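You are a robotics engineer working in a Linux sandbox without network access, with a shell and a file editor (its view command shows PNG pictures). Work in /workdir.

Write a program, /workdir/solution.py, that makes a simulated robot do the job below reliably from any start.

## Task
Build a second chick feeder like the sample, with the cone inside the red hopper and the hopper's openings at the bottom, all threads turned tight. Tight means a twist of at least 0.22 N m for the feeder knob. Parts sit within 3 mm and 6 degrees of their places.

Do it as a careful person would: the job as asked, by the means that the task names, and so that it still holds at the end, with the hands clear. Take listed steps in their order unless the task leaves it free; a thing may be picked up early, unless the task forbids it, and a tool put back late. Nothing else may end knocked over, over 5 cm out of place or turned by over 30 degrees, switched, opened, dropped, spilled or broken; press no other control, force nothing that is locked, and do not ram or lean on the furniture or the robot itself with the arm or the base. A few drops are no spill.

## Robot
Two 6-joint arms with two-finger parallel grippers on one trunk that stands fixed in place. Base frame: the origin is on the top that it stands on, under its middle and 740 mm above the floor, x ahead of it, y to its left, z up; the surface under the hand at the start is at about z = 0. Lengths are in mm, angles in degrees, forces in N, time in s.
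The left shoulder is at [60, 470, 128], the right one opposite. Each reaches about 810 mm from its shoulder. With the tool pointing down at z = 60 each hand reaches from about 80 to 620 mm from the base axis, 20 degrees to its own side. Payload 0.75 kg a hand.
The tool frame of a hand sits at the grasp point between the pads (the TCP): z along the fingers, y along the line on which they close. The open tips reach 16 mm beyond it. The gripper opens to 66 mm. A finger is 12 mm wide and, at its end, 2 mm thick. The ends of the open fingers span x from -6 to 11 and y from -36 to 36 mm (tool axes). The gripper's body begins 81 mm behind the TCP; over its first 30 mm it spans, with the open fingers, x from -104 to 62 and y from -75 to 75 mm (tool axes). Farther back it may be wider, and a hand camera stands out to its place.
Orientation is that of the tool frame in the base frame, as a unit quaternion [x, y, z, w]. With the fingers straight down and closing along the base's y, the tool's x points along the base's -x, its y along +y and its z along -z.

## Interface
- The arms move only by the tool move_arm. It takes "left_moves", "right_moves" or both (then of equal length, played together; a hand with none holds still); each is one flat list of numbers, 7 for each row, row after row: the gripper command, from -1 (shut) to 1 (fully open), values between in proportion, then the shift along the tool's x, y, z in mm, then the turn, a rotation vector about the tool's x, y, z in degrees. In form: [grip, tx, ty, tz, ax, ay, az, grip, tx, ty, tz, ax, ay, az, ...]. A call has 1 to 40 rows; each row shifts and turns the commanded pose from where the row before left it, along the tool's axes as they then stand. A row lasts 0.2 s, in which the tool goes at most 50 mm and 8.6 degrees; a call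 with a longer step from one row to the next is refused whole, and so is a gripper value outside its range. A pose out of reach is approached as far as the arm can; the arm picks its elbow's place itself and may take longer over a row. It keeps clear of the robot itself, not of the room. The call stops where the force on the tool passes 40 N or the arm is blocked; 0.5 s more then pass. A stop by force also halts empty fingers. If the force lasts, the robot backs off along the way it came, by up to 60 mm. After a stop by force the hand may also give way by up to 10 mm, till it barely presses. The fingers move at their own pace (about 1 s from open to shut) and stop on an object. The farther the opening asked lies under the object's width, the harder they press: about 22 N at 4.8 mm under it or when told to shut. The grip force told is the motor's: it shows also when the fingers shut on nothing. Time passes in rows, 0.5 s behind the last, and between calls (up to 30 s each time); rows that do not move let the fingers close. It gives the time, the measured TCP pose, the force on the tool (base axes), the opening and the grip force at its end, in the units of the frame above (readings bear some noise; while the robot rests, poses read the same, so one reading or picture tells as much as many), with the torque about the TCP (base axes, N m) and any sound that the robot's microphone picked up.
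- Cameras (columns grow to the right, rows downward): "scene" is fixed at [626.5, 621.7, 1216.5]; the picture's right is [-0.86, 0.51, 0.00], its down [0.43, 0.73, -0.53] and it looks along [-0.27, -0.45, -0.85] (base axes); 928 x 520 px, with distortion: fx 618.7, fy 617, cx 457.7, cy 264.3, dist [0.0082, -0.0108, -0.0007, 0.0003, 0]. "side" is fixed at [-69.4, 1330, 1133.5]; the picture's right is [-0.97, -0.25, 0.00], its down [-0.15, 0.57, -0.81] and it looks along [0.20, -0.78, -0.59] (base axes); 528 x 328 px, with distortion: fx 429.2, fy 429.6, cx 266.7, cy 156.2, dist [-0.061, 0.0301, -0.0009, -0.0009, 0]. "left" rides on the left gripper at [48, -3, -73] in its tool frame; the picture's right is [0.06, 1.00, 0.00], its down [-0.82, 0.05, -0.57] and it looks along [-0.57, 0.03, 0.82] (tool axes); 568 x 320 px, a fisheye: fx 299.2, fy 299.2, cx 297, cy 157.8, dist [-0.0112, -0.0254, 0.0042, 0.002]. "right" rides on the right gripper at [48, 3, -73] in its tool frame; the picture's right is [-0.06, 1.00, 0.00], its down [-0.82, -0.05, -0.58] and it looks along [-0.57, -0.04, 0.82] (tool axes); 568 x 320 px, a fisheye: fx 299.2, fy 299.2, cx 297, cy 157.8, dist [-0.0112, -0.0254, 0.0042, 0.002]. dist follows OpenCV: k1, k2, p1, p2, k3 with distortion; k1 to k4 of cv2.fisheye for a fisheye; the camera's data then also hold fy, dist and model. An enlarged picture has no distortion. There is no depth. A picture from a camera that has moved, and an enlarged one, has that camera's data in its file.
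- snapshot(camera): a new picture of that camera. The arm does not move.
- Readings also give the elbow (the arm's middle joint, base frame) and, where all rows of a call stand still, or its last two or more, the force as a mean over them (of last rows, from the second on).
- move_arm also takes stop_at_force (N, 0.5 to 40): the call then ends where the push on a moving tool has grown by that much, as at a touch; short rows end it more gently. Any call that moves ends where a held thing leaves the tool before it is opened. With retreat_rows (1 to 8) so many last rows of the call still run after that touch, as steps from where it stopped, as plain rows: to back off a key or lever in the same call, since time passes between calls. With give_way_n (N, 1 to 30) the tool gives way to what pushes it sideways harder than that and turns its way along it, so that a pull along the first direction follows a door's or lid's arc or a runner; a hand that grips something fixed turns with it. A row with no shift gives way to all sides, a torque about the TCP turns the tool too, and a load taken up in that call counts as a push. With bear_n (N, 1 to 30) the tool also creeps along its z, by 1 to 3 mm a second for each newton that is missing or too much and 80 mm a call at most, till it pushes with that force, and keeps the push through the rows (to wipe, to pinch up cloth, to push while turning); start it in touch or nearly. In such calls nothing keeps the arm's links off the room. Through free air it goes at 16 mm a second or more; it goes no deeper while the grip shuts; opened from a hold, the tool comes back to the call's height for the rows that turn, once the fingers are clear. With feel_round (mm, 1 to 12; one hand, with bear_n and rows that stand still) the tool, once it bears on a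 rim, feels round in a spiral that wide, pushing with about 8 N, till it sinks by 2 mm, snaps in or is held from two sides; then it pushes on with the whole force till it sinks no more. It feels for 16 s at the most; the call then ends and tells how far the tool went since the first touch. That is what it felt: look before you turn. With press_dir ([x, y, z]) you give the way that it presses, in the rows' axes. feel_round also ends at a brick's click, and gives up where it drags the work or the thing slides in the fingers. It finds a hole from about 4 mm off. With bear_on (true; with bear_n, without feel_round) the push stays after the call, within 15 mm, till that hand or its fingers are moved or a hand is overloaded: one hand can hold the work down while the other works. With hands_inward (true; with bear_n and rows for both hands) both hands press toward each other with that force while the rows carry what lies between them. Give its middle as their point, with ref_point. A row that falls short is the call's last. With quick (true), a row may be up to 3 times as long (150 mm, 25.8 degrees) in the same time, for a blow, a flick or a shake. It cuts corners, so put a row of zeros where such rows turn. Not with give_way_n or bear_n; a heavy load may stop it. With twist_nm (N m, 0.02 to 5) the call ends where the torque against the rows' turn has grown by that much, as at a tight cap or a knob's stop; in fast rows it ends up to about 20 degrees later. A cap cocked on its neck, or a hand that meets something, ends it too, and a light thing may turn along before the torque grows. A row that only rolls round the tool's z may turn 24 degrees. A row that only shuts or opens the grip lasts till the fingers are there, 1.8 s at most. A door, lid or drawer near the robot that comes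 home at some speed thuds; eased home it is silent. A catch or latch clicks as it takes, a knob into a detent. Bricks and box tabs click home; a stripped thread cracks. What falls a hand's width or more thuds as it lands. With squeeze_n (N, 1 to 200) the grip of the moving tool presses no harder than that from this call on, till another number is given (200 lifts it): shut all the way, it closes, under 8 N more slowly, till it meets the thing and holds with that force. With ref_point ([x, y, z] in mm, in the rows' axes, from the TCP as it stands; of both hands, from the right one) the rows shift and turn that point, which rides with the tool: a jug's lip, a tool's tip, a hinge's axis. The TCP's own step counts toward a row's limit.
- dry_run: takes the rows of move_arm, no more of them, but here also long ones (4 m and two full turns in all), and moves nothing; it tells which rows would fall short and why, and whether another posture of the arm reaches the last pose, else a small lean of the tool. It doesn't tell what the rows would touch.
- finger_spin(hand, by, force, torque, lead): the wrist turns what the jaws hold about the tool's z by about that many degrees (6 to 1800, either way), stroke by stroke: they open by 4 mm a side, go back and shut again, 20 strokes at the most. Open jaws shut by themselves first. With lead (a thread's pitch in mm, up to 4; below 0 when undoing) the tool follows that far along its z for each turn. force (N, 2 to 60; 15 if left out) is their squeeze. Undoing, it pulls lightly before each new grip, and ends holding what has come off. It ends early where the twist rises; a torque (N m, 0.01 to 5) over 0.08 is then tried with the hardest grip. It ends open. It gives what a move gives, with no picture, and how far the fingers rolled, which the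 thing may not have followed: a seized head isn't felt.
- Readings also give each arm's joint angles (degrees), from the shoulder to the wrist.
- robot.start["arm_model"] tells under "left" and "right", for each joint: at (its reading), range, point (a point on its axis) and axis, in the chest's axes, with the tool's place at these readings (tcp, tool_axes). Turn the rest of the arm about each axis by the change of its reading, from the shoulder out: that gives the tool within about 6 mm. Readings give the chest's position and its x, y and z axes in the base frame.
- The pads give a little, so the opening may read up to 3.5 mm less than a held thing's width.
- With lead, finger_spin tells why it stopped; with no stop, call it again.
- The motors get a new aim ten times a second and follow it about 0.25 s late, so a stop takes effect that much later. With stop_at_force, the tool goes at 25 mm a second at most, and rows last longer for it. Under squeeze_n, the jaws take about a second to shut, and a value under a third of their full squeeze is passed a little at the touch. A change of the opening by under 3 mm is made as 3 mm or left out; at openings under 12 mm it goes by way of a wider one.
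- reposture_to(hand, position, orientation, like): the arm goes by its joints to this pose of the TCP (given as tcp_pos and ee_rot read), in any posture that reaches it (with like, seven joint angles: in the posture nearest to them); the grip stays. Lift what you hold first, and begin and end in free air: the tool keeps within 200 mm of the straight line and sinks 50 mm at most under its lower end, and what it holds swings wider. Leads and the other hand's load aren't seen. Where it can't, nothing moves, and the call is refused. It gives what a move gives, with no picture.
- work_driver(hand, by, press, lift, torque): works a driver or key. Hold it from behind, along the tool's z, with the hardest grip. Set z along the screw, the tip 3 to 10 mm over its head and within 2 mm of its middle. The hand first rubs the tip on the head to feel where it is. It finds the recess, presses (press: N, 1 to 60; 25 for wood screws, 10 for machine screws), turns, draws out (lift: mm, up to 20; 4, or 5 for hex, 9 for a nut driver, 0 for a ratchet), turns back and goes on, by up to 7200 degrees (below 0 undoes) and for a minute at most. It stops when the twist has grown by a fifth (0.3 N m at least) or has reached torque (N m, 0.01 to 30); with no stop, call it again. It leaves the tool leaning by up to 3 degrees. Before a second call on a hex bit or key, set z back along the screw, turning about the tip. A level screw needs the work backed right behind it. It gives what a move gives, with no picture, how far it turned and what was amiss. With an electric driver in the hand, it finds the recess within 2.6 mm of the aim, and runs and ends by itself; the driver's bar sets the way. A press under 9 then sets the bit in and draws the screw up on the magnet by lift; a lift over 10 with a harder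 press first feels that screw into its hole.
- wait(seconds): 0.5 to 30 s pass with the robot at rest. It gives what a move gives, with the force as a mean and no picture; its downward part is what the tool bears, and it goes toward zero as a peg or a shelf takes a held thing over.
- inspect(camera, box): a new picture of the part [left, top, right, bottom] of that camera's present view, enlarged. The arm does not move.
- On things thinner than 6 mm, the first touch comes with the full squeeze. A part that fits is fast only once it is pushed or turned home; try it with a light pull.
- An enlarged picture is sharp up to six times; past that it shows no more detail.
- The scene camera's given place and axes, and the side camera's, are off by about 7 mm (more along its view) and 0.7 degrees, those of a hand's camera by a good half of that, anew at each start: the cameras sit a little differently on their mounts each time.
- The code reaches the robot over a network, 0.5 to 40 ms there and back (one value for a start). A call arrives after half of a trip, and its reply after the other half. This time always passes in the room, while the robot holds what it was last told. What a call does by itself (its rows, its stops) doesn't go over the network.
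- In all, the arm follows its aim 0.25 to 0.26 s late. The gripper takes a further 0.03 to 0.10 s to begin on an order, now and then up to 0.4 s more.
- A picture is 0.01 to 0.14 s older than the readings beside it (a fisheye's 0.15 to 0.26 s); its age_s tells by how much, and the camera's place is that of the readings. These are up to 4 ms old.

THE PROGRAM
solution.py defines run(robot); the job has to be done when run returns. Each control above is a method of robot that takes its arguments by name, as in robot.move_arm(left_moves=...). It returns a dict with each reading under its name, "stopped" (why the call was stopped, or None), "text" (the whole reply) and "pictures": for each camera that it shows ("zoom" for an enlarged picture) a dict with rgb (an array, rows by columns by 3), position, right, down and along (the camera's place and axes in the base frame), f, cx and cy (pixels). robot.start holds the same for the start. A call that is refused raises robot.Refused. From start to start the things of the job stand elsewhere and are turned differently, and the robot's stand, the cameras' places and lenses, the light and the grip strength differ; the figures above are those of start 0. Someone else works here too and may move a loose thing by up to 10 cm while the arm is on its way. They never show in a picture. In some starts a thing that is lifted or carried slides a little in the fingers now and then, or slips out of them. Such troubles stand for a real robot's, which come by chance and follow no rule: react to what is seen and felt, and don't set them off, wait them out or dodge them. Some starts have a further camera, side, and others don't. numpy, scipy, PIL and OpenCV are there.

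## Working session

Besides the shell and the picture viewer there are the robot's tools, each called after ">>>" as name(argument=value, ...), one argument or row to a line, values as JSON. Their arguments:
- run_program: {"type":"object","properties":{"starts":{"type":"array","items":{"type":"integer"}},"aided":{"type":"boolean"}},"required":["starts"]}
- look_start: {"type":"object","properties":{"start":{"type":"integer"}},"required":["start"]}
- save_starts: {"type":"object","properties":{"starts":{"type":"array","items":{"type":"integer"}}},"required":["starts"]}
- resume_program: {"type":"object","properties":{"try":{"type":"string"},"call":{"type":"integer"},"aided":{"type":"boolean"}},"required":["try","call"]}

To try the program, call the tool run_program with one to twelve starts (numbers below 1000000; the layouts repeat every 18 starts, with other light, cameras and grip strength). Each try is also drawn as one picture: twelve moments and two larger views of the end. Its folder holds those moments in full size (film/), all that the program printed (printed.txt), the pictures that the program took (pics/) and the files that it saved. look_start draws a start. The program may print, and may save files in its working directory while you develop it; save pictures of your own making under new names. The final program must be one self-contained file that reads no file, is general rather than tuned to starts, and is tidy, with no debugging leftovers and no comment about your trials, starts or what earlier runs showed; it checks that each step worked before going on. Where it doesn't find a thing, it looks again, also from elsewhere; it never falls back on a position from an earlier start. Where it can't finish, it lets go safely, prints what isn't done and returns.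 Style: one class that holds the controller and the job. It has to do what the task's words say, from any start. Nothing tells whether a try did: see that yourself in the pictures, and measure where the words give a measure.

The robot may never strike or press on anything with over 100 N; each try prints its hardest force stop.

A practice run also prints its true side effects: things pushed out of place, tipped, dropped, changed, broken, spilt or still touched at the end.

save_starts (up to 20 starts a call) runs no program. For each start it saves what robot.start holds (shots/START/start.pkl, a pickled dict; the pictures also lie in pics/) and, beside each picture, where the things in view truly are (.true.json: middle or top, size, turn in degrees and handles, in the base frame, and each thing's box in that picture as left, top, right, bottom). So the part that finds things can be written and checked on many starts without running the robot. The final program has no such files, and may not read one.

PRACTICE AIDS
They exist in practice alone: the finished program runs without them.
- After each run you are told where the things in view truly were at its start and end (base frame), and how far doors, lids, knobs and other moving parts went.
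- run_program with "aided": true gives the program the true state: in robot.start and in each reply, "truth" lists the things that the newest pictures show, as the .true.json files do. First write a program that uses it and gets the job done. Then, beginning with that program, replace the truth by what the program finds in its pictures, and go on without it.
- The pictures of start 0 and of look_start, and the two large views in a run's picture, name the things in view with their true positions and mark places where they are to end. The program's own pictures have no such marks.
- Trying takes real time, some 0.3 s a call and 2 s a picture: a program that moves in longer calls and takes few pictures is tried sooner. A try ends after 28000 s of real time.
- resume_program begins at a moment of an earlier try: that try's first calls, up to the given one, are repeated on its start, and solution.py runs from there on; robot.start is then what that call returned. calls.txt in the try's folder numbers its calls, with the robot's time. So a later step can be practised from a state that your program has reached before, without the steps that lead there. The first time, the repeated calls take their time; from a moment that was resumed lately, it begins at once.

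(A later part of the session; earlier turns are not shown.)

```bash
cd /workdir && cat src/a_head.py src/b_vision.py
```

```text
"""Builds a chick feeder: cone, guard bars, guard ring, hopper tube, lid and knob onto the dish.

Lengths are in mm and angles in degrees. A pose is a 4 x 4 matrix. A part's frame sits at the
middle of its foot, with z along its axis.
"""
from functools import lru_cache
from types import SimpleNamespace

import cv2
import numpy as np
from scipy.optimize import least_squares
from scipy.spatial.transform import Rotation

HANDS = ("left", "right")
OTHER = {"left": "right", "right": "left"}
INWARD = {"left": -1, "right": 1}

# Arm. Joints: azimuth, rise of the upper arm, bend of the elbow, and three of the wrist.
UPPER_ARM, FOREARM, WRIST_TO_TCP = 306.0, 300.0, 200.0
WRIST_TO_TOOL = np.array([[0.0, 0, 1], [0, 1, 0], [-1, 0, 0]])
JOINT_LOW = np.array([-96, 12, 14, -110, 18, -168])
JOINT_HIGH = np.array([96, 150, 160, 110, 122, 168])
JOINT_PLAY = np.array([0.12, 0.75, 0.45, 0.08, 0.18, 0.2])
OPEN, FINGERTIP = 66.0, 16.0
SAFE_HEIGHT, ROD_TOP = 200.0, 165.0
DOWN = np.array([0.0, 0, -1])

# Parts. A profile lists (radius, height) from the foot over the outside to the top; rims are the
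# profile's corners that show as edges, and sockets give the height and radius of the bars' holes.
SOCKET_STEP = 360 / 7
SOCKETS = 69 * np.array([[np.cos(a), np.sin(a)] for a in np.radians(np.arange(7) * SOCKET_STEP)])
RACK_SLOTS = np.array([(28, y) for y in (-75, -25, 25, 75)] + [(-28, y) for y in (-50, 0, 50)])
RACK_HALF, RACK_TOP, RACK_FOOT = np.array([50.0, 100.0]), 20.0, 4.0


def solid(profile, rims, colour="wood", sockets=None):
    profile = np.array(profile, float)
    return SimpleNamespace(profile=profile, rims=rims, colour=colour, sockets=sockets,
                           radius=profile[:, 0].max(), height=profile[:, 1].max())


SOLIDS = {
    "dish": solid([(0, 0), (83, 0), (85, 2), (85, 25.8), (83, 27.8), (55, 27.8), (54, 11), (4, 11),
                   (4, 164), (3, 165), (0, 165)], [2, 3, 4, 5, 6, 9], sockets=(27.8, 5.2)),
    "bar": solid([(0, 0), (2.5, 0), (5, 2.5), (5, 16), (8, 16), (8, 23), (7, 24), (8, 25), (8, 69),
                  (7, 70), (8, 71), (8, 78), (5, 78), (5, 91.5), (2.5, 94), (0, 94)],
                 [1, 2, 4, 10, 11, 12, 13, 14]),
    "cone": solid([(4.5, 0), (23, 0), (23, 5), (9, 30), (9, 47), (8, 48), (4.5, 48), (4.5, 0)],
                  [1, 4, 5, 6]),
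    "ring": solid([(29.5, 0), (83.7, 0), (85, 1.3), (85, 10.4), (83.7, 11.7), (31, 11.7),
                   (29.5, 10.2), (29.5, 0)], [0, 2, 3, 4, 5, 6], sockets=(11.7, 5.9)),
    "tube": solid([(24.8, 0), (28, 0), (28, 125), (24.8, 125), (24.8, 0)], [2, 3], "red"),
    "lid": solid([(4.5, 0), (23, 0), (23, 7), (29, 7), (29, 17), (9, 23), (4.5, 23), (4.5, 0)],
                 [3, 4, 6]),
    "knob": solid([(0, 0), (12, 0), (17, 7), (17, 22), (12, 29), (0, 29)], [1, 2, 3, 4], "brown"),
    "slot": solid([(0, 0), (9, 0), (9, RACK_TOP - 0.5), (0, RACK_TOP - 0.5)], None),
}

# Heights over the dish's foot at which a part's foot is home, and at which it has to find its way in.
SEAT = {"cone": 10.5, "bar": 12.0, "ring": 90.0, "tube": 10.5, "lid": 128.5, "knob": 151.0}
ENTRY = {"cone": 165.0, "bar": 28.0, "ring": 106.0, "tube": 102.0, "lid": 165.0, "knob": 165.0}

# The leans at which a fallen part comes to rest, and the turns about its axis from which a fit starts.
LYING_LEANS = {"bar": (90,), "cone": (108,), "ring": (13, 27, 41, 55), "tube": (90,), "lid": (90,), "knob": (90, 125)}
TURNS = {"dish": (0, 17, 34), "ring": (0, 17, 34), "rack": (0, 180)}

# Circles that tell the foot of a part from its top: their radius and height, how far from there
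# their edge may show, and the strength of edge that speaks neither for nor against them.
FOOT_MARKS = {"knob": (4.3, 0, 1, 0.45), "lid": (23.5, 0, 1, 0.5), "tube": (27, 17.5, 2, 0.15)}

# How each part is taken: its width between the fingers, their opening on the way in, the height of
# the pinch over the part's foot, its offsets from the axis, and the tool's tilts, best first.
PINCH = 9.0
GRIPS = {
    "dish": SimpleNamespace(width=8, opening=40, height=128, asides=(0,), tilts=(0, 15, 30, 45)),
    "bar": SimpleNamespace(width=16, opening=32, height=62, asides=(0,), tilts=(0, 12, 24, 34)),
    "cone": SimpleNamespace(width=18, opening=40, height=40, asides=(0,), tilts=(45, 35, 0, 15)),
    "ring": SimpleNamespace(width=55.5, opening=OPEN, height=12.5, asides=(57.3, -57.3), tilts=(30, 40, 50)),
    "tube": SimpleNamespace(width=56, opening=OPEN, height=108, asides=(0,), tilts=(0, 15, 30, 45)),
    "lid": SimpleNamespace(width=58, opening=OPEN, height=13, asides=(0,), tilts=(0, 15, 30, 45)),
    "knob": SimpleNamespace(width=34, opening=54, height=15, asides=(0,), tilts=(0,)),
}

LEAST_ROOM = {"ring": -2}

# The tool's tilt to the axis of a lying part and its lean aside: to stand the part up, and to move it.
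SLANTS = [(side * tilt, 0) for tilt in (45, 35, 55, 62, 20) for side in (1, -1)]
ACROSS = [(side * tilt, lean) for lean in (0, 18, -18) for tilt in (90, 70, 110) for side in (1, -1)]
FROM_BENEATH = [(side * 135, lean) for lean in range(0, 360, 30) for side in (1, -1)]

ORDER = ["cone"] + ["bar"] * 7 + ["ring", "tube", "lid", "knob"]
PATIENCE = 8  # setbacks at one step after which the job is given up; four of a kind end it too

# How far a thing may be from where it is expected: along x, y and z, and about them.
ON_TABLE, ANYHOW = (25, 25, 1.2, 0.4, 0.4, 6), (10, 10, 12, 12, 12, 12)

# Twists in N m as the wrist reads them, its own friction included; the knob needs 0.22 without it.
SEATED_TWIST, LEAST_TWIST, FULL_TWIST = 0.09, 0.34, 0.41


class Setback(Exception):
    """A step that didn't work out."""


# ---------------------------------------------------------------------------------- geometry

def frame(rotation=np.eye(3), position=(0, 0, 0)):
    pose = np.eye(4)
    pose[:3, :3], pose[:3, 3] = rotation, position
    return pose


def euler(axes, angles):
    return Rotation.from_euler(axes, angles, degrees=True).as_matrix()


def rotation_of(vector):
    return Rotation.from_rotvec(vector, degrees=True).as_matrix()


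def vector_of(rotation):
    return Rotation.from_matrix(rotation[:3, :3]).as_rotvec(degrees=True)


def upright(x=0.0, y=0.0, z=0.0, yaw=0.0):
    return frame(euler("z", yaw), (x, y, z))


def moved(pose, shift):
    return frame(pose[:3, :3], pose[:3, 3] + shift)


def invert(pose):
    return frame(pose[:3, :3].T, -pose[:3, :3].T @ pose[:3, 3])


def carry(pose, points):
    return np.asarray(points, float) @ pose[:3, :3].T + pose[:3, 3]


def toward(heading):
    return euler("z", heading)[:, 0]


def turned_about(pose, point, turn):
    return frame(rotation_of(turn), point) @ moved(pose, -np.asarray(point))


def turned_to(pose, way):
    """The pose turned about its own z till its x is nearest to that direction."""
    side = np.cross(pose[:3, 2], way)
    side = side / length(side)
    return frame(np.c_[np.cross(side, pose[:3, 2]), side, pose[:3, 2]], pose[:3, 3])


def end_over_end(name):
    return frame(euler("y", 180), (0, 0, SOLIDS[name].height))


def yaw_of(pose):
    return np.degrees(np.arctan2(pose[1, 0], pose[0, 0]))


def twist_of(pose, way):
    """How far the pose's x is turned, about its own z, from that direction."""
    return yaw_of(invert(turned_to(pose, way)) @ pose)


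def lean_of(pose):
    return np.degrees(np.arccos(np.clip(pose[2, 2], -1, 1)))


def wrap(angle, period=360.0):
    return (angle + period / 2) % period - period / 2


def length(vector, axis=-1):
    return np.sqrt(np.square(vector).sum(axis))


def pointing(yaw, tilt):
    """Tool axes: the fingers point down, swung by tilt toward the heading yaw, and close level."""
    return euler("ZY", [yaw, -tilt]) @ np.diag([-1.0, 1, -1])


def between(start, goal, share):
    turn = vector_of(start[:3, :3].T @ goal[:3, :3])
    return frame(start[:3, :3] @ rotation_of(turn * share),
                 start[:3, 3] + share * (goal[:3, 3] - start[:3, 3]))


def forward(shoulder, joints):
    azimuth, rise, bend = joints[:3]
    forearm = euler("ZY", [azimuth, bend - rise])
    tool = forearm @ euler("XYX", joints[3:]) @ WRIST_TO_TOOL
    wrist = shoulder + UPPER_ARM * euler("ZY", [azimuth, -rise])[:, 0] + FOREARM * forearm[:, 0]
    return frame(tool, wrist + WRIST_TO_TCP * tool[:, 2])


def backward(shoulder, pose):
    x, y, z = pose[:3, 3] - WRIST_TO_TCP * pose[:3, 2] - shoulder
    cosine = (x * x + y * y + z * z - UPPER_ARM**2 - FOREARM**2) / (2 * UPPER_ARM * FOREARM)
    bend = np.arccos(np.clip(cosine, -1, 1))
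    rise = (np.arctan2(z, np.hypot(x, y))
            + np.arctan2(FOREARM * np.sin(bend), UPPER_ARM + FOREARM * np.cos(bend)))
    arm = np.degrees([np.arctan2(y, x), rise, bend])
    wrist = euler("ZY", [arm[0], arm[2] - arm[1]]).T @ pose[:3, :3] @ WRIST_TO_TOOL.T
    return np.r_[arm, Rotation.from_matrix(wrist).as_euler("XYX", degrees=True)]


def box_points(low, high, step):
    axes = [np.linspace(a, b, int((b - a) / step) + 2) for a, b in zip(low, high)]
    return np.stack(np.meshgrid(*axes), -1).reshape(-1, 3)


HAND_BODY = np.vstack([box_points((-36, -75, -115), (34, 75, -81), 14),
                       box_points((-34, -34, -225), (34, 34, -130), 24),
                       box_points((36, -12, -86), (62, 12, -62), 12),
                       box_points((-104, -26, -165), (-50, 26, -97), 18)])


@lru_cache
def finger_points(opening):
    """Points on the surface of both fingers, in the tool frame."""
    points = []
    for up in (0, 5, 10, 16, 22, 29, 36, 43, 50, 58, 68, 80, 92):
        ahead, behind = min(5 + 0.37 * up, 29), 5 + 0.2 * up if up < 48 else 30
        for x in np.linspace(-ahead, behind, 3 + up // 16):
            for y in (0.1 * min(up, 60), min(1.5 + 0.44 * up, 29)):
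                points += [(x, side * (opening / 2 + y), FINGERTIP - up) for side in (1, -1)]
    return np.array(points)


def clears_table(tool, opening):
    return carry(tool, HAND_BODY)[:, 2].min() > 5 and carry(tool, finger_points(opening))[:, 2].min() > -3


def solid_points(name):
    """Points on the surface of a part, in its own frame."""
    profile = SOLIDS[name].profile
    rings = np.vstack([np.linspace(a, b, int(length(b - a) / 15) + 1, endpoint=False)
                       for a, b in zip(profile[:-1], profile[1:])])
    points = []
    for radius, z in rings:
        angles = np.linspace(0, 2 * np.pi, int(radius / 2) + 4, endpoint=False)
        points.append(np.c_[radius * np.cos(angles), radius * np.sin(angles), z + 0 * angles])
    return np.vstack(points)


def columns_of(name, pose):
    """Upright cylinders (x, y, radius, bottom, top) that enclose a thing."""
    part, (x, y, z) = SOLIDS[name], pose[:3, 3]
    if lean_of(pose) > 12:
        centres, size = [(0, 0, height) for height in np.linspace(0, part.height, 6)], part.radius
        if name == "ring":
            centres, size = [57 * toward(angle) for angle in range(0, 360, 30)], 30
        return [(a, b, size, c - size, c + size) for a, b, c in carry(pose, centres)]
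    steps = {"dish": [(85, 0, 28), (4, 28, 165)], "bar": [(8, 0, 78), (5, 78, 94)],
             "cone": [(23, 0, 14), (18, 14, 23), (13, 23, 30), (9, 30, 48)]}
    return [(x, y, radius, z + low, z + high)
            for radius, low, high in steps.get(name, [(part.radius, 0, part.height)])]


def opening_for(name, pose):
    """The fingers' opening on the way in; narrower for a fallen part, which may lie against something."""
    return min(GRIPS[name].width + 10, OPEN) if lean_of(pose) > 20 else GRIPS[name].opening


def clearance(points, columns):
    """The least distance from the points to the columns."""
    x, y, radius, bottom, top = np.array(columns).T
    aside = np.hypot(points[:, :1] - x, points[:, 1:2] - y) - radius
    above = np.maximum(points[:, 2:] - top, bottom - points[:, 2:])
    outside = np.hypot(np.maximum(aside, 0), np.maximum(above, 0))
    return np.where(outside > 0, outside, np.maximum(aside, above)).min()


# ------------------------------------------------------------------------------------ vision

MARGIN = 54


def model_of(pieces, lines=()):
    """A rigid group of parts, each (name, pose in the group), and of straight edges."""
    tops = [carry(pose, (0, 0, SOLIDS[name].height if name != "dish" else 56)) for name, pose in pieces]
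    feet = [pose[:3, 3] for _, pose in pieces]
    middle = np.mean(tops + feet if pieces else np.reshape(lines, (-1, 3)), axis=0)
    return SimpleNamespace(pieces=list(pieces), lines=list(lines), middle=middle)


def part_model(name):
    return model_of([(name, np.eye(4))])


def rack_model(slots):
    corners = [(*(RACK_HALF * sign), RACK_TOP) for sign in ((1, 1), (1, -1), (-1, -1), (-1, 1))]
    pieces = [("bar", upright(x, y, RACK_FOOT)) for x, y in slots] + [("slot", upright(x, y)) for x, y in RACK_SLOTS]
    return model_of(pieces, zip(corners, corners[1:] + corners[:1]))


def feeder_model():
    stack = [(name, upright(z=SEAT[name])) for name in ("ring", "tube", "lid", "knob")]
    return model_of([("dish", np.eye(4))] + stack)


def finger_model(opening):
    edge = np.array([(13.8, 21.2, -29), (5, 1.3, 16), (5, -0.2, 16), (-5, -0.2, 16), (-21.5, 4.4, -29)])
    sides = [(edge + (0, opening / 2, 0)) * (1, side, 1) for side in (1, -1)]
    return model_of([], [(side[i], side[i + 1]) for side in sides for i in (0, 2, 3)])


def distort(lens, rays):
    """Pixels of a raw picture for rays given as (x / z, y / z)."""
    matrix = np.array([[lens["f"], 0, lens["cx"]], [0, lens.get("fy", lens["f"]), lens["cy"]], [0, 0, 1]])
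    terms = np.array(lens.get("dist", np.zeros(5)), float)
    rays = np.asarray(rays, float).reshape(-1, 2)
    if lens.get("model") == "fisheye":
        return cv2.fisheye.distortPoints(rays[None], matrix, terms)[0]
    return cv2.projectPoints(np.c_[rays, np.ones(len(rays))], np.zeros(3), np.zeros(3), matrix, terms)[0][:, 0]


def camera_of(picture):
    axes = np.array([picture["right"], picture["down"], picture["along"]]).T
    return frame(Rotation.from_matrix(axes).as_matrix(), picture["position"])


def view_of(picture, camera):
    """A picture without distortion, with the camera's pose and a mask of what not to trust."""
    rgb, focal, centre = picture["rgb"], picture["f"], np.array([picture["cx"], picture["cy"]])
    blind = np.zeros(rgb.shape[:2], np.uint8)
    if np.any(picture.get("dist", 0)):
        size = np.array(rgb.shape[1::-1]) * (1.4 if picture.get("model") == "fisheye" else 1.0)
        columns, rows = size.astype(int)
        centre = size / 2
        grid = np.stack(np.meshgrid(np.arange(columns), np.arange(rows)), -1)
        source = distort(picture, (grid - centre) / focal).reshape(rows, columns, 2).astype(np.float32)
        blind = ((source < 1) | (source > np.array(rgb.shape[1::-1]) - 2)).any(2).astype(np.uint8)
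        rgb = cv2.remap(rgb, source, None, cv2.INTER_CUBIC, borderMode=cv2.BORDER_REPLICATE)
    image = cv2.GaussianBlur(rgb.astype(np.float32) / 255, (0, 0), 0.8)
    return SimpleNamespace(image=image, camera=camera, focal=focal, centre=centre, blind=blind,
< truncated lines 341-440 >
...gents


def visible_edges(view, model, pose, spacing=7):
    back = invert(pose)
    step = spacing * depth_in(view, carry(pose, model.middle)) / view.focal
    screens = [(name, back @ place) for name, place in view.screens]
    return edge_points(model, carry(back, view.camera[:3, 3]), step, screens)


def trace(view, pose, points, tangents):
    """Pixels and unit directions of those edge points that are in sight."""
    pixels = project(view, carry(pose, points))
    ways = project(view, carry(pose, points + 0.05 * tangents)) - pixels
    seen = in_sight(view, pixels)
    return points[seen], pixels[seen], ways[seen] / (length(ways[seen])[:, None] + 1e-9)


def edges_across(view, pixels, ways, reach):
    """Offsets and strengths (0 to 1) of the picture's edges on short lines across the given ones."""
    normals = np.c_[-ways[:, 1], ways[:, 0]]
    steps = np.arange(-reach - 2, reach + 3, dtype=np.float32)
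    colours = 0
    for along in (-2, 0, 2):
        spots = ((pixels + along * ways)[:, None] + steps[:, None] * normals[:, None]).astype(np.float32)
        colours = colours + cv2.remap(view.image, spots, None, cv2.INTER_LINEAR,
                                      borderMode=cv2.BORDER_REPLICATE) / 3
    change = length(colours[:, 2:] - colours[:, :-2]) / 2
    before, here, after = change[:, :-2], change[:, 1:-1], change[:, 2:]
    offsets = steps[2:-2] + np.clip(0.5 * (before - after) / np.minimum(before - 2 * here + after, -1e-9), -0.5, 0.5)
    contrast = here / (2 * np.sqrt(colours[:, 2:-2].mean(2) + 0.01))
    strengths = np.where((here >= before) & (here > after), np.clip((contrast - 0.008) / 0.024, 0, 1), 0)
    return normals, offsets, strengths


def align(view, model, edges, pose, prior, doubt, reaches):
    """Draws the model's edges onto the picture's, held to the prior pose as firmly as doubt says."""
    stiffness = 1 / np.r_[doubt[:3], np.radians(doubt[3:])]**2
    axes, eye = view.camera[:3, :3], view.camera[:3, 3]
    for reach in reaches:
        points, pixels, ways = trace(view, pose, *edges)
        if len(points) < max(12, 0.15 * len(edges[0])):
            return SimpleNamespace(pose=pose, score=0.0, spread=None)
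        normals, offsets, strengths = edges_across(view, pixels, ways, reach)
        rows = np.arange(len(points))
        for scale in (reach / 2, reach / 3, max(reach / 5, 0.7)):
            places, middle = carry(pose, points), carry(pose, model.middle)
            misses = offsets - ((project(view, places) - pixels) * normals).sum(1)[:, None]
            weights = strengths / (1 + (misses / scale)**2)**2
            best = weights.argmax(1)
            misses, weights = misses[rows, best], weights[rows, best] * 0.25 / scale**2
            local = (places - eye) @ axes
            slopes = np.c_[normals, -(normals * local[:, :2]).sum(1) / local[:, 2]]
            slopes = slopes * (view.focal / local[:, 2:]) @ axes.T
            jacobian = np.c_[slopes, np.cross(places - middle, slopes)]
            pull = np.r_[carry(prior, model.middle) - middle,
                         np.radians(vector_of(prior[:3, :3] @ pose[:3, :3].T))]
            firmness = (jacobian * weights[:, None]).T @ jacobian + np.diag(stiffness)
            step = np.linalg.solve(firmness, jacobian.T @ (weights * misses) + pull * stiffness)
            pose = nudged(pose, model.middle, step)
    good = (np.abs(misses) < max(1.3, 0.3 * view.focal / depth_in(view, middle))) * np.minimum(3 * strengths[rows, best], 1)
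    return SimpleNamespace(pose=pose, score=good.mean(), spread=np.linalg.inv(firmness) * len(points))


def nudged(pose, middle, step):
    axes = Rotation.from_rotvec(step[3:]).as_matrix() @ pose[:3, :3]
    return frame(axes, carry(pose, middle) + step[:3] - axes @ middle)


def slopes_of(view, shrink):
    """The gradients, across and down, of each colour at a reduced size; zero where the view is masked."""
    if shrink not in view.slopes:
        image, blind = (cv2.resize(layer, None, fx=1 / shrink, fy=1 / shrink, interpolation=cv2.INTER_AREA)
                        for layer in (np.sqrt(view.image + 0.004), view.blind))
        view.slopes[shrink] = np.array([[np.pad(cv2.Sobel(layer, cv2.CV_32F, *order) / 8 * (blind == 0), MARGIN)
                                         for layer in cv2.split(image)] for order in ((1, 0), (0, 1))])
    return view.slopes[shrink]


def best_shifts(view, model, pose, span, level, spacing=10):
    """(votes, pose) for the two shifts, by up to span across the view or along the table, that match best."""
    middle = carry(pose, model.middle)
    depth = depth_in(view, middle)
    _, pixels, ways = trace(view, pose, *visible_edges(view, model, pose, spacing))
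    shrink = max(1, int(span * view.focal / depth / 25))
    cells = int(span * view.focal / depth / shrink) + 1
    slopes, votes = slopes_of(view, shrink), np.zeros((2 * cells + 1,) * 2)
    for (x, y), (c, s) in zip(np.round((pixels + 0.5) / shrink - 0.5).astype(int) + MARGIN, ways.tolist()):
        across, down = slopes[..., y - cells:y + cells + 1, x - cells:x + cells + 1]
        votes += np.clip(length(down * c - across * s, 0) - length(across * c + down * s, 0), -0.02, 0.04)
    peaks = np.argwhere(votes == cv2.dilate(votes, np.ones((5, 5))))
    shifts = []
    for y, x in sorted(peaks, key=lambda peak: -votes[tuple(peak)])[:2]:
        place = middle + view.camera[:3, :2] @ (x - cells, y - cells) * shrink * depth / view.focal
        ray = place - view.camera[:3, 3]
        if level and ray[2] < -0.25 * length(ray):
            place = place + ray * (middle[2] - place[2]) / ray[2]
        shifts.append((votes[y, x] / (len(pixels) + 10), moved(pose, place - middle)))
    return shifts


def fit(view, model, guess, doubt, span=0.0, turns=(0,)):
    """The model's pose in the view, with the share of its edges that the picture bears out."""
    doubt = np.array(doubt, float)
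    results = []
    shifts = best_shifts(view, model, guess, span, doubt[2] < 4) if span else []
    for start in [guess] + [pose for _, pose in shifts]:
        for turn in turns:
            prior, pose = guess @ upright(yaw=turn), start @ upright(yaw=turn)
            results.append((align(view, model, visible_edges(view, model, pose), pose, prior, doubt,
                                  (24, 16, 10, 6, 4, 3)), prior))
    best, prior = max(results, key=lambda result: result[0].score)
    if best.spread is None:
        return best
    edges = visible_edges(view, model, best.pose)
    best = align(view, model, edges, best.pose, prior, doubt, (5, 3, 3))
    random, idle = np.random.default_rng(0), 0
    while idle < 8 and best.spread is not None:
        step = np.linalg.cholesky(best.spread) @ random.normal(size=6) * random.uniform(0.5, 2)
        trial = align(view, model, edges, nudged(best.pose, model.middle, step), prior, doubt, (8, 5, 3, 3))
        idle = 0 if trial.score > best.score + 0.02 else idle + 1
        best = max(best, trial, key=lambda result: result.score)
    return best


def best_fit(view, model, guesses, *options):
    return max((fit(view, model, guess, *options) for guess in guesses), key=lambda result: result.score)


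def silhouette(model, eye, gap):
    """Pairs of points in the model's frame that the eye sees on the model and just beside it."""
    if model.lines:
        rim = np.vstack([np.linspace(a, b, 9)[1:-1] for a, b in model.lines]) * (1, 1, 0)
        outward = np.sign(rim) * (np.abs(rim) > np.r_[RACK_HALF - 0.1, 1])
        return rim - 7 * outward + (0, 0, RACK_TOP), rim + 20 * outward + (0, 0, RACK_TOP / 2)

    def covered(points):
        behind = points + 3 * (points - eye)
        return np.any([screened(SOLIDS[name].profile, carry(invert(pose), behind), carry(invert(pose), eye))
                       for name, pose in model.pieces], axis=0)

    points, tangents = edge_points(model, eye, max(SOLIDS[name].radius for name, _ in model.pieces) / 4.5)
    normals = np.cross(tangents, points - eye)
    normals *= gap / length(normals)[:, None]
    on, beside = np.vstack([points + normals, points - normals]), np.vstack([points - normals, points + normals])
    border = covered(on) & ~covered(beside)
    on, beside = on[border], beside[border]
    core = (0.25 * on + 0.75 * model.middle)[::2]
    return np.vstack([on, core[covered(core)]]), np.vstack([beside, beside[::2][covered(core)]])


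def tint_of(view, colour):
    """A map on which a part of that colour stands about 1 or more above the table."""
    if colour not in view.tints:
        image = view.image + 0.02
        redness = cv2.GaussianBlur(np.log(image[..., 0] / image[..., 1]), (0, 0), 0.8)
        view.tints = {"wood": np.log(image.sum(2)) / 0.45, "red": redness / 0.5, "brown": redness / 0.2}
    return view.tints[colour]


def contrast(view, tint, on, beside, least_seen=0.8):
    """How well pairs of points, along the last but one axis, show a part against the table."""
    pixels = project(view, np.stack([on, beside]))
    seen = in_sight(view, pixels).all(0)
    x, y = np.moveaxis(np.where(seen[..., None], pixels + 0.5, 0).astype(int), -1, 0)
    steps = np.clip(tint[y[0], x[0]] - tint[y[1], x[1]], -0.5, 1)
    return (steps * seen).sum(-1) / np.maximum(seen.sum(-1), least_seen * max(seen.shape[-1], 1))


def stands_out(view, model, pose, colour, least_seen=0.8):
    on, beside = silhouette(model, carry(invert(pose), view.camera[:3, 3]), 2.5)
    return contrast(view, tint_of(view, colour), carry(pose, on), carry(pose, beside), least_seen)


def spot(view, model, colour, places):
    """The likeliest poses, best first, for the model standing upright at one of the places."""
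    tint, eye = tint_of(view, colour), view.camera[:3, 3]
    places = places[in_sight(view, project(view, places + model.middle * (0, 0, 1)))]
    toward = eye - places
    bands = (length(toward[:, :2]) / 50).astype(int)
    gap = 8 if model.lines else 1.5 + max(SOLIDS[name].radius for name, _ in model.pieces) / 14
    found = []
    for band in np.unique(bands):
        here = places[bands == band]
        pairs = np.stack(silhouette(model, np.array([50 * band + 25, 0, eye[2]]), gap))
        facing = np.arctan2(eye[1] - here[:, 1], eye[0] - here[:, 0])
        for yaws in [a + 0 * facing for a in np.radians(range(0, 180, 8))] if model.lines else [facing]:
            axes = Rotation.from_euler("z", yaws[:, None]).as_matrix().transpose(0, 2, 1)
            kept = np.arange(len(here))
            for stride, least in ((pairs.shape[1] // 7 + 1, 0.3), (1, 0.5)):
                scores = contrast(view, tint, *(pairs[:, None, ::stride] @ axes[kept] + here[kept, None]))
                kept, scores = kept[scores > least], scores[scores > least]
            found += [(score, *here[i, :2], np.degrees(yaws[i])) for score, i in zip(scores, kept)]
    poses = []
    for score, x, y, yaw in sorted(found, reverse=True):
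        if all(length(pose[:2, 3] - (x, y)) > 10 * gap for _, pose in poses):
            poses.append((score, upright(x, y, 0, yaw)))
    return poses[:3]


def resting_poses(name):
    """The ways in which a part may rest with its middle over the origin: standing first, then lying."""
    model, poses = part_model(name), [np.eye(4)]
    for lean in LYING_LEANS.get(name, ()):
        for yaw in np.arange(24) * (7.5 if lean == 90 else 15):
            pose = frame(euler("ZY", [yaw, lean])) @ frame(position=-model.middle)
            poses.append(moved(pose, (0, 0, -carry(pose, solid_points(name))[:, 2].min())))
    return poses


def foot_evidence(view, name, pose):
    """How much the view speaks for the part's foot being where the pose has it."""
    radius, height, slack, neutral = FOOT_MARKS[name]
    around = np.array([toward(angle) for angle in range(0, 360, 4)])
    points = radius * around + (0, 0, height)
    seen = ~screened(SOLIDS[name].profile, points, carry(invert(pose), view.camera[:3, 3]), 2.2)
    _, pixels, ways = trace(view, pose, points[seen], np.cross((0, 0, 1), around)[seen])
    if len(pixels) < 3:
        return 0.0
    strengths = edges_across(view, pixels, ways, int(slack * view.focal / depth_in(view, pose[:3, 3])) + 2)[2]
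    return (len(pixels) / len(points))**2 * (strengths.max(1).mean() - neutral)


def is_reversed(view, name, pose):
    """Whether a part whose outline is alike at both ends has its foot at the pose's top."""
    return name in FOOT_MARKS and (foot_evidence(view, name, pose @ end_over_end(name))
                                   > foot_evidence(view, name, pose) + 0.004)


def share_in_sight(view, model, pose):
    """How much of the model's outline is neither hidden nor masked nor outside the picture."""
    whole = visible_edges(altered(view, screens=[]), model, pose)[0]
    return len(trace(view, pose, *visible_edges(view, model, pose))[0]) / max(len(whole), 1)


def patches(view, name):
    """Places on the table where the picture has a patch of the part's colour and of about its size."""
    part, eye = SOLIDS[name], view.camera[:3, 3]
    tint = tint_of(view, part.colour)
    tint = np.where(view.blind, 0, tint - np.percentile(tint[view.blind == 0], 30))
    levels = np.clip(80 + 40 * tint, 0, 255).astype(np.uint8)
    marked = cv2.subtract(levels, cv2.medianBlur(levels, 121)) > 32
    marked = cv2.morphologyEx(marked.astype(np.uint8), cv2.MORPH_OPEN, np.ones((5, 5)))
    _, _, stats, centres = cv2.connectedComponentsWithStats(marked)
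    rays = np.c_[(centres[1:] - view.centre) / view.focal, np.ones(len(centres) - 1)] @ view.camera[:3, :3].T
    depths = (part.radius - eye[2]) / np.minimum(rays[:, 2], -0.01)
    sizes = stats[1:, cv2.CC_STAT_AREA] * (depths / view.focal)**2 / (2 * part.radius * part.height)
    return ((eye + depths[:, None] * rays) * (1, 1, 0))[(sizes > 0.15) & (sizes < 2.5)]


def spot_anyhow(view, name, places, is_possible):
    """The likeliest poses, best first, for a part that stands or lies within about 50 mm of one of the places."""
    model, rests = part_model(name), resting_poses(name)

    def likeliest(scored, count, apart):
        poses = []
        for _, pose in sorted(scored, key=lambda entry: -entry[0])[:150]:
            alike = any(length(carry(pose, model.middle) - carry(other, model.middle)) < 20
                        and pose[:3, 2] @ other[:3, 2] >= np.cos(np.radians(apart)) for other in poses)
            if len(poses) < count and not alike and is_possible(view, name, pose):
                poses.append(pose)
        return poses

    shifts = [shift for place in places for rest in rests
              for shift in best_shifts(view, model, moved(rest, place), 55, True, 6)]
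    results = [fit(view, model, guess, ANYHOW, 0, TURNS.get(name, (0,)))
               for guess in likeliest(shifts, min(3 * len(places), 12), 25)]
    return likeliest([(found.score + 0.5 * stands_out(view, model, found.pose, SOLIDS[name].colour), found.pose)
                      for found in results if found.score > 0.6], 3, 180)
```

```bash
cd /workdir && sed -n 60,165p src/b_vision.py
```

```text
        blind = ((source < 1) | (source > np.array(rgb.shape[1::-1]) - 2)).any(2).astype(np.uint8)
        rgb = cv2.remap(rgb, source, None, cv2.INTER_CUBIC, borderMode=cv2.BORDER_REPLICATE)
    image = cv2.GaussianBlur(rgb.astype(np.float32) / 255, (0, 0), 0.8)
    return SimpleNamespace(image=image, camera=camera, focal=focal, centre=centre, blind=blind,
                           screens=[], slopes={}, tints={})


def altered(view, **changes):
    return SimpleNamespace(**{**vars(view), **changes})


def project(view, points):
    local = (points - view.camera[:3, 3]) @ view.camera[:3, :3]
    return view.centre + view.focal * local[..., :2] / np.maximum(local[..., 2:], 1)


def depth_in(view, point):
    return max((point - view.camera[:3, 3]) @ view.camera[:3, 2], 30)


def blot_out(view, points):
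    """Masks the convex outline of the points."""
    ahead = (points - view.camera[:3, 3]) @ view.camera[:3, 2] > 8
    if ahead.sum() > 2:
        hull = cv2.convexHull(np.clip(project(view, points[ahead]), -8000, 8000).astype(np.int32))
        cv2.fillConvexPoly(view.blind, hull, 1)
        cv2.polylines(view.blind, [hull], True, 1, 2 * int(view.focal / 120) + 3)


def in_sight(view, pixels):
    rows, columns = view.blind.shape
    inside = (pixels > 3).all(-1) & (pixels < (columns - 4, rows - 4)).all(-1)
    inside[inside] = view.blind[pixels[inside][:, 1].astype(int), pixels[inside][:, 0].astype(int)] == 0
    return inside


def screened(profile, points, eye, margin=0.6):
    """Tells for each point whether the solid of revolution hides it from the eye."""
    span = length(eye - points)[:, None]
    ray = (eye - points) / span
    x, y, z = points.T[..., None]
    dx, dy, dz = ray.T[..., None]
    low, high = profile[:-1], profile[1:]
    flat = np.abs(high[:, 1] - low[:, 1]) < 1e-6
    reach = (low[flat, 1] - z) / np.where(np.abs(dz) < 1e-9, 1e-9, dz)
    radius = np.hypot(x + reach * dx, y + reach * dy)
    inner, outer = np.sort([low[flat, 0], high[flat, 0]], axis=0)
    hidden = ((reach > margin) & (reach < span) & (radius >= inner) & (radius < outer)).any(1)
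    low, rise = low[~flat], (high - low)[~flat]
    slope = rise[:, 0] / rise[:, 1]
    level = low[:, 0] + slope * (z - low[:, 1])
    a = dx * dx + dy * dy - (slope * dz)**2
    b = x * dx + y * dy - level * slope * dz
    square = b * b - a * (x * x + y * y - level**2)
    for sign in (1, -1):
        reach = (-b + sign * np.sqrt(np.maximum(square, 0))) / np.where(np.abs(a) < 1e-9, 1e-9, a)
        share = (z + reach * dz - low[:, 1]) / rise[:, 1]
        hidden |= ((square > 1e-3) & (reach > margin) & (reach < span) & (share >= 0) & (share <= 1)).any(1)
    return hidden


def outline(part, eye, step):
    """Points and tangents on the rims and side contours of a part, as seen from the eye."""
    circles = [(0, 0, *part.profile[i, ::-1]) for i in part.rims]
    circles += [(x, y, *part.sockets) for x, y in SOCKETS] if part.sockets else []
    points, tangents = [], []
    for x, y, z, radius in circles:
        count = int(np.clip(2 * np.pi * radius / step, 8, 160))
        angle = (np.arange(count) + 0.37) * 2 * np.pi / count
        points.append(np.c_[x + radius * np.cos(angle), y + radius * np.sin(angle), z + 0 * angle])
        tangents.append(np.c_[-np.sin(angle), np.cos(angle), 0 * angle])
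    for low, rise in zip(part.profile[:-1], np.diff(part.profile, axis=0)):
        if rise[1] < 2.4:
            continue
        cosine = (low[0] + rise[0] * (eye[2] - low[1]) / rise[1]) / max(length(eye[:2]), 1e-6)
        if abs(cosine) > 0.98:
            continue
        count = int(np.clip(length(rise) / step, 1, 40))
        radius, z = (low + rise * (np.arange(count)[:, None] + 0.5) / count).T
        for angle in np.arctan2(eye[1], eye[0]) + np.arccos(cosine) * np.array([1, -1]):
            points.append(np.c_[radius * np.cos(angle), radius * np.sin(angle), z])
            along = np.array([rise[0] * np.cos(angle), rise[0] * np.sin(angle), rise[1]])
            tangents.append(np.tile(along / length(rise), (count, 1)))
    return np.vstack(points), np.vstack(tangents)


def edge_points(model, eye, step, screens=()):
    """Points and tangents on the model's edges that the eye can see, in the model's frame."""
    points, tangents = [], []
    for name, pose in model.pieces:
        if SOLIDS[name].rims:
            on_part, along = outline(SOLIDS[name], carry(invert(pose), eye), step)
            points.append(carry(pose, on_part))
            tangents.append(along @ pose[:3, :3].T)
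    for start, end in np.array(model.lines, float):
        count = int(length(end - start) / step) + 1
        points.append(start + (end - start) * (np.arange(count)[:, None] + 0.5) / count)
        tangents.append(np.tile((end - start) / length(end - start), (count, 1)))
    points, tangents = np.vstack(points), np.vstack(tangents)
    for name, pose in model.pieces + list(screens):
        back = invert(pose)
        seen = ~screened(SOLIDS[name].profile, carry(back, points), carry(back, eye))
        points, tangents = points[seen], tangents[seen]
    return points, tangents
```

```bash
cd /workdir && cat src/c_motion.py
```

```text
# ----------------------------------------------------------------------- controller and job

class FeederBuilder:
    def __init__(self, robot):
        self.robot = robot
        self.reading = robot.start
        self.lenses = robot.start["pictures"]
        self.arms = {}
        self.things = {}  # poses of the dish, the loose parts, the rack and the sample
        self.slots = RACK_SLOTS.tolist()  # places in the rack that still hold a bar
        self.fitted = []  # (name, pose on the dish) of the parts that are in place
        self.sightings = []  # views of the dish, from which the arms' errors are reckoned
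        self.surveyed = self.dish_is_placed = False
        self.random, self.unrest = np.random.default_rng(0), 0  # chance varies a choice that keeps failing
        self.bad_spots = []  # columns round the places where a part couldn't be set down
        self.last_places = {}  # where parts were when they were last seen or held
        for hand in HANDS:
            shoulder = np.add(robot.start["arm_model"][hand]["point"][1], robot.start["chest position"])
            mount = invert(self.read_pose(hand)) @ camera_of(self.lenses[hand])
            self.arms[hand] = SimpleNamespace(
                shoulder=shoulder, given_mount=mount, seen_mount=mount, mount=mount, offsets=np.zeros(6),
                aim=backward(shoulder, self.read_pose(hand)), sag=np.zeros(6), sense=np.zeros(6),
                opening=OPEN, held=None)

    # ---- where things are

    def read_pose(self, hand):
        return frame(Rotation.from_quat(self.reading[hand + "_ee_rot"]).as_matrix(), self.reading[hand + "_tcp_pos"])

    def joints(self, hand):
        return backward(self.arms[hand].shoulder, self.read_pose(hand))

    def tool_at(self, hand, joints):
        return forward(self.arms[hand].shoulder, joints + self.arms[hand].offsets)

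    def tool(self, hand):
        return self.tool_at(hand, self.joints(hand))

    def joints_for(self, hand, pose):
        return backward(self.arms[hand].shoulder, pose) - self.arms[hand].offsets

    def width(self, hand):
        return self.reading[hand + "_grip_width"]

    def is_holding(self, hand):
        held = self.arms[hand].held
        return held is not None and -4.5 < self.width(hand) - GRIPS[held.name].width < 2

    def push(self, hand, way=DOWN):
        return -np.dot(self.reading[hand + "_ft_force"], way)

    def bearing(self, hand, point):
        x, y = np.subtract(point[:2], self.arms[hand].shoulder[:2])
        return np.degrees(np.arctan2(y, x))

    def distance(self, hand, point):
        return length(np.subtract(point[:2], self.arms[hand].shoulder[:2]))

    def nearest_first(self, point):
        return sorted(HANDS, key=lambda hand: self.distance(hand, point))

    def reaches(self, hand, pose, spare=0.0):
        """Whether the joints allow the pose, with the arm clear of the mast."""
        joints = self.joints_for(hand, pose)
        links = np.linspace(self.arms[hand].shoulder, carry(pose, (0, 0, -WRIST_TO_TCP)), 20)
        return bool(((joints > JOINT_LOW + spare) & (joints < JOINT_HIGH - spare)).all()
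                    and length(links[:, :2]).min() > 60 + spare)

    def model(self, name):
        if name == "dish":
            return model_of([("dish", np.eye(4))] + self.fitted)
        if name == "rack":
            return rack_model(self.slots)
        return feeder_model() if name == "sample" else part_model(name)

    def pieces(self, without=None):
        """(name, pose) of all that stands on the table, but for the part at the pose `without`."""
        pieces = [(name, pose @ place) for thing, pose in self.things.items() if pose is not without
                  for name, place in self.model(thing).pieces]
        return [(name, pose) for name, pose in pieces if without is None or not np.allclose(pose, without)]

    def limbs(self, hand):
        """Balls (middle, radius) along the hand and the forearm."""
        arm, tool = self.arms[hand], self.tool(hand)
        azimuth, rise = (self.joints(hand) + arm.offsets)[:2]
        elbow = arm.shoulder + UPPER_ARM * euler("ZY", [azimuth, -rise])[:, 0]
        wrist = carry(tool, (0, 0, -WRIST_TO_TCP))
        balls = [(carry(tool, point), radius) for point, radius in (
            ((0, 0, -25), 45), ((0, 45, -90), 42), ((0, -45, -90), 42), ((0, 0, -150), 45), ((-75, 0, -130), 40))]
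        return balls + [(point, 45) for point in np.linspace(wrist, elbow, 6)]

    def obstacles(self, hand, without=None, both_arms=False):
        columns = [(0, 0, 50, 0, 75), (0, 0, 24, 75, 900), *self.bad_spots]
        columns += [(*arm.shoulder[:2], 105, 0, 130) for arm in self.arms.values()]
        if both_arms:
            columns += [(x, y, r, z - r, z + r) for (x, y, z), r in self.limbs(OTHER[hand])]
        if "rack" in self.things:
            columns += [(*carry(self.things["rack"], (0, y, 0))[:2], 58, 0, RACK_TOP) for y in (-62, 0, 62)]
        if "sample" in self.things:
            columns.append((*self.things["sample"][:2, 3], 88, 0, 110))
        return columns + [column for name, pose in self.pieces(without) for column in columns_of(name, pose)]

    def hull(self, hand):
        """Points on the hand and on what it holds, in the tool frame."""
        arm = self.arms[hand]
        points = [HAND_BODY, finger_points(max(self.width(hand), arm.opening))]
        if arm.held:
            points.append(carry(arm.held.pose, solid_points(arm.held.name)))
        return np.vstack(points)

    # ---- moving

    def send(self, hand, aims, **options):
        """Commands the arm through the given joint angles."""
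        arm = self.arms[hand]
        last, rows = forward(arm.shoulder, arm.aim), []
        for aim in [*aims, aims[-1]]:
            goal = forward(arm.shoulder, aim)
            step = invert(last) @ goal
            count = int(max(length(step[:3, 3]) / 48, length(vector_of(step)) / 8.4)) + 1
            poses = [between(last, goal, share) for share in np.linspace(0, 1, count + 1)]
            for step in (invert(before) @ after for before, after in zip(poses, poses[1:])):
                rows.append([2 * arm.opening / OPEN - 1, *step[:3, 3], *vector_of(step)])
            last = goal
        astray = False
        for first in range(0, len(rows), 40):
            moves = [float(value) for row in rows[first:first + 40] for value in row]
            self.reading = self.robot.move_arm(**{hand + "_moves": moves}, **options)
            astray = astray or "out of reach" in self.reading["text"]
            if self.reading["stopped"]:
                break
        arm.aim = aims[-1]
        if astray or self.reading["stopped"]:
            arm.aim, arm.sense = self.joints(hand) + arm.sag, np.zeros(6)
        if arm.held and not arm.opening and not self.is_holding(hand):
            raise Setback(f"the {arm.held.name} isn't between the fingers any more")
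        return not self.reading["stopped"]

    def bend_elbow(self, hand):
        """Draws in a stretched arm. Tipping the tool past the wrist's end bends the elbow the right way."""
        if self.reading[hand + "_joint angles"][3] < 24:
            azimuth, rise, bend, _, _, roll = self.joints(hand)
            self.send(hand, [np.array([azimuth, rise - bend / 2 + 6, 1, 0, 138, roll])])
            self.send(hand, [self.joints(hand) + (0, 15, 30, 0, -22, 0)])

    def follow(self, hand, path, touching=False, **options):
        """Takes the joints through the path, aiming ahead of each by its play and its sag."""
        arm = self.arms[hand]
        anchor, aims = self.joints(hand), []
        for joints in np.clip(path, JOINT_LOW - 4, JOINT_HIGH + 4):
            turning = np.abs(joints - anchor) > 0.06
            arm.sense = np.where(turning, np.sign(joints - anchor), arm.sense)
            anchor = np.where(turning, joints, anchor)
            aims.append(joints + arm.sag + arm.sense * JOINT_PLAY)
        unhindered = self.send(hand, aims, **options)
        if unhindered and not touching:
            arm.sag = np.clip(arm.aim - self.joints(hand) - arm.sense * JOINT_PLAY, -4, 4)
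        return unhindered

    def glide(self, hand, goal, pace=12.0, **options):
        """Moves the tool along a straight line, by pace mm a row on average."""
        start = self.tool(hand)
        step = invert(start) @ goal
        rows = int(max(length(step[:3, 3]) / pace, length(vector_of(step)) / 5)) + 3
        shares = np.sin(np.linspace(0, np.pi / 2, rows + 1)[1:])
        return self.follow(hand, [self.joints_for(hand, between(start, goal, s)) for s in shares], **options)

    def advance(self, hand, goal, point, stride=3.0, way=DOWN, slack=0.0, beyond=0.0, push=9.0):
        """Steps a point of the tool one way to where goal has it, or that far beyond, or till it pushes.

        Each step steers out what the point is off to the side by more than slack. Never turning
        back keeps the joints' friction steady. Returns how far short of its goal the point stays.
        """
        arm, target = self.arms[hand], carry(goal, point)
        miss = target - carry(self.tool(hand), point)
        free, trailing = self.push(hand, way), 0.0
        for _ in range(60):
            gap, pushed = miss @ way, self.push(hand, way) - free
            if gap + beyond < 0.7 or pushed > push + 7 * (trailing <= 2) or trailing > 1.1 * push:
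                break
            step = min(max(gap / 3, 3), stride, gap + beyond + 0.3)
            aside = (miss - gap * way) * max(0, 1 - slack / (length(miss - gap * way) + 1e-6))
            if not self.shift_aim(hand, step * way + 0.7 * aside):
                return (target - carry(self.tool(hand), point)) @ way
            miss = target - carry(self.tool(hand), point)
            trailing = max(0, trailing + step - 1.1 * (gap - miss @ way))
            if trailing < 1:
                free = (free + self.push(hand, way)) / 2
                arm.sag = arm.aim - self.joints(hand) - arm.sense * JOINT_PLAY
        return miss @ way

    def rising(self, hand, pose, height):
        """Poses from this one up to the height, drawn in or out as far as the arm's reach asks."""
        poses = [pose]
        outward = toward(self.bearing(hand, pose[:3, 3]))
        while poses[-1][2, 3] < height - 1:
            higher = moved(poses[-1], (0, 0, min(20, height - poses[-1][2, 3])))
            options = (moved(higher, shift * outward) for shift in sorted(range(-100, 60, 5), key=abs))
            higher = next((option for option in options if self.reaches(hand, option)), None)
            if higher is None:
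                break
            poses.append(higher)
        return poses

    def route(self, hand, goal, height):
        """Joint angles that lead up to the height, across and down to the goal, in steps of a row."""
        up, down = self.rising(hand, self.tool(hand), height), self.rising(hand, goal, height)[::-1]
        start, end = self.joints_for(hand, up[-1]), self.joints_for(hand, down[0])
        rows = int(max(np.abs((end - start) / (3.5, 3.5, 5, 6, 6, 7.5)).max(), 1)) + 1
        across = []
        for share in np.linspace(0, 1, rows + 1)[1:-1]:
            pose = self.tool_at(hand, start + share * (end - start))
            across.append(self.rising(hand, pose, up[-1][2, 3] + share * (down[0][2, 3] - up[-1][2, 3]))[-1])
        path = [self.joints_for(hand, pose) for pose in up + across + down]
        return path[1:-1] + [path[-1] + share * (path[-2] - path[-1]) for share in (0.4, 0.12, 0)]

    def free_route(self, hand, goal, least=3.0):
        """A route that is clear of all that is known and high over all that may have moved, or None."""
        hull, columns, start = self.hull(hand), self.obstacles(hand, both_arms=True), self.tool(hand)
        wanted = min(14, *(clearance(carry(pose, hull), columns) - 3 for pose in (start, goal)))
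        high = SAFE_HEIGHT - min(carry(moved(pose, -pose[:3, 3]), hull)[:, 2].min() for pose in (start, goal))
        step = invert(start) @ goal
        near = length(goal[:2, 3] - start[:2, 3]) < 90 and length(vector_of(step)) < 45 and wanted > 3
        best = (-np.inf, None)
        for height in [0, max(start[2, 3], goal[2, 3]) + 25] * bool(near) + [high, high + 40, high + 90, high - 40]:
            path = self.route(hand, goal, height)
            room = min(clearance(carry(self.tool_at(hand, joints), hull), columns) for joints in path)
            best = max(best, (room, path), key=lambda option: option[0])
            if room >= wanted:
                break
        return best[1] if best[0] >= min(wanted, least) else None

    def travel(self, hand, goal, detour=True):
        """Takes the tool to the goal; where there is no direct route, with both arms drawn back first."""
        if not self.reaches(hand, goal, -4):
            raise Setback(f"the {hand} hand can't reach its goal")
        path = self.free_route(hand, goal)
        if path is None:
            for each in (OTHER[hand], hand) if detour else ():
                self.park(each)
            path = self.free_route(hand, goal, -1)
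        if path is None:
            raise Setback(f"the {hand} hand has no free way")
        if not self.follow(hand, path):
            raise Setback(f"the {hand} hand met something on its way")

    def outlook(self, hand, bearing, radius=230.0, tilt=-8.0):
        """A pose high over the table at that bearing from the shoulder, counted toward the middle."""
        axes = euler("z", INWARD[hand] * bearing)
        return frame(pointing(INWARD[hand] * bearing, tilt),
                     self.arms[hand].shoulder * (1, 1, 0) + axes @ (radius, 0, 330))

    def park(self, hand):
        home = self.outlook(hand, 5, 270, 0)
        if length(home[:3, 3] - self.tool(hand)[:3, 3]) > 30:
            self.travel(hand, home, detour=False)

    def shift_aim(self, hand, shift):
        arm = self.arms[hand]
        aim, shares = forward(arm.shoulder, arm.aim), np.linspace(0, 1, int(length(shift) / 3.5) + 2)[1:]
        return self.send(hand, [backward(arm.shoulder, moved(aim, share * shift)) for share in shares])

    def roll(self, hand, angle, **options):
        """Turns the last joint alone to that angle."""
        aim = self.arms[hand].aim
        angles = np.linspace(aim[5], angle, int(abs(angle - aim[5]) / 58) + 2)[1:]
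        return self.send(hand, [np.r_[aim[:5], angle] for angle in angles], **options)

    def set_opening(self, hand, opening, **options):
        self.arms[hand].opening = float(np.clip(opening, 0, OPEN))
        self.send(hand, [self.arms[hand].aim], **options)
```

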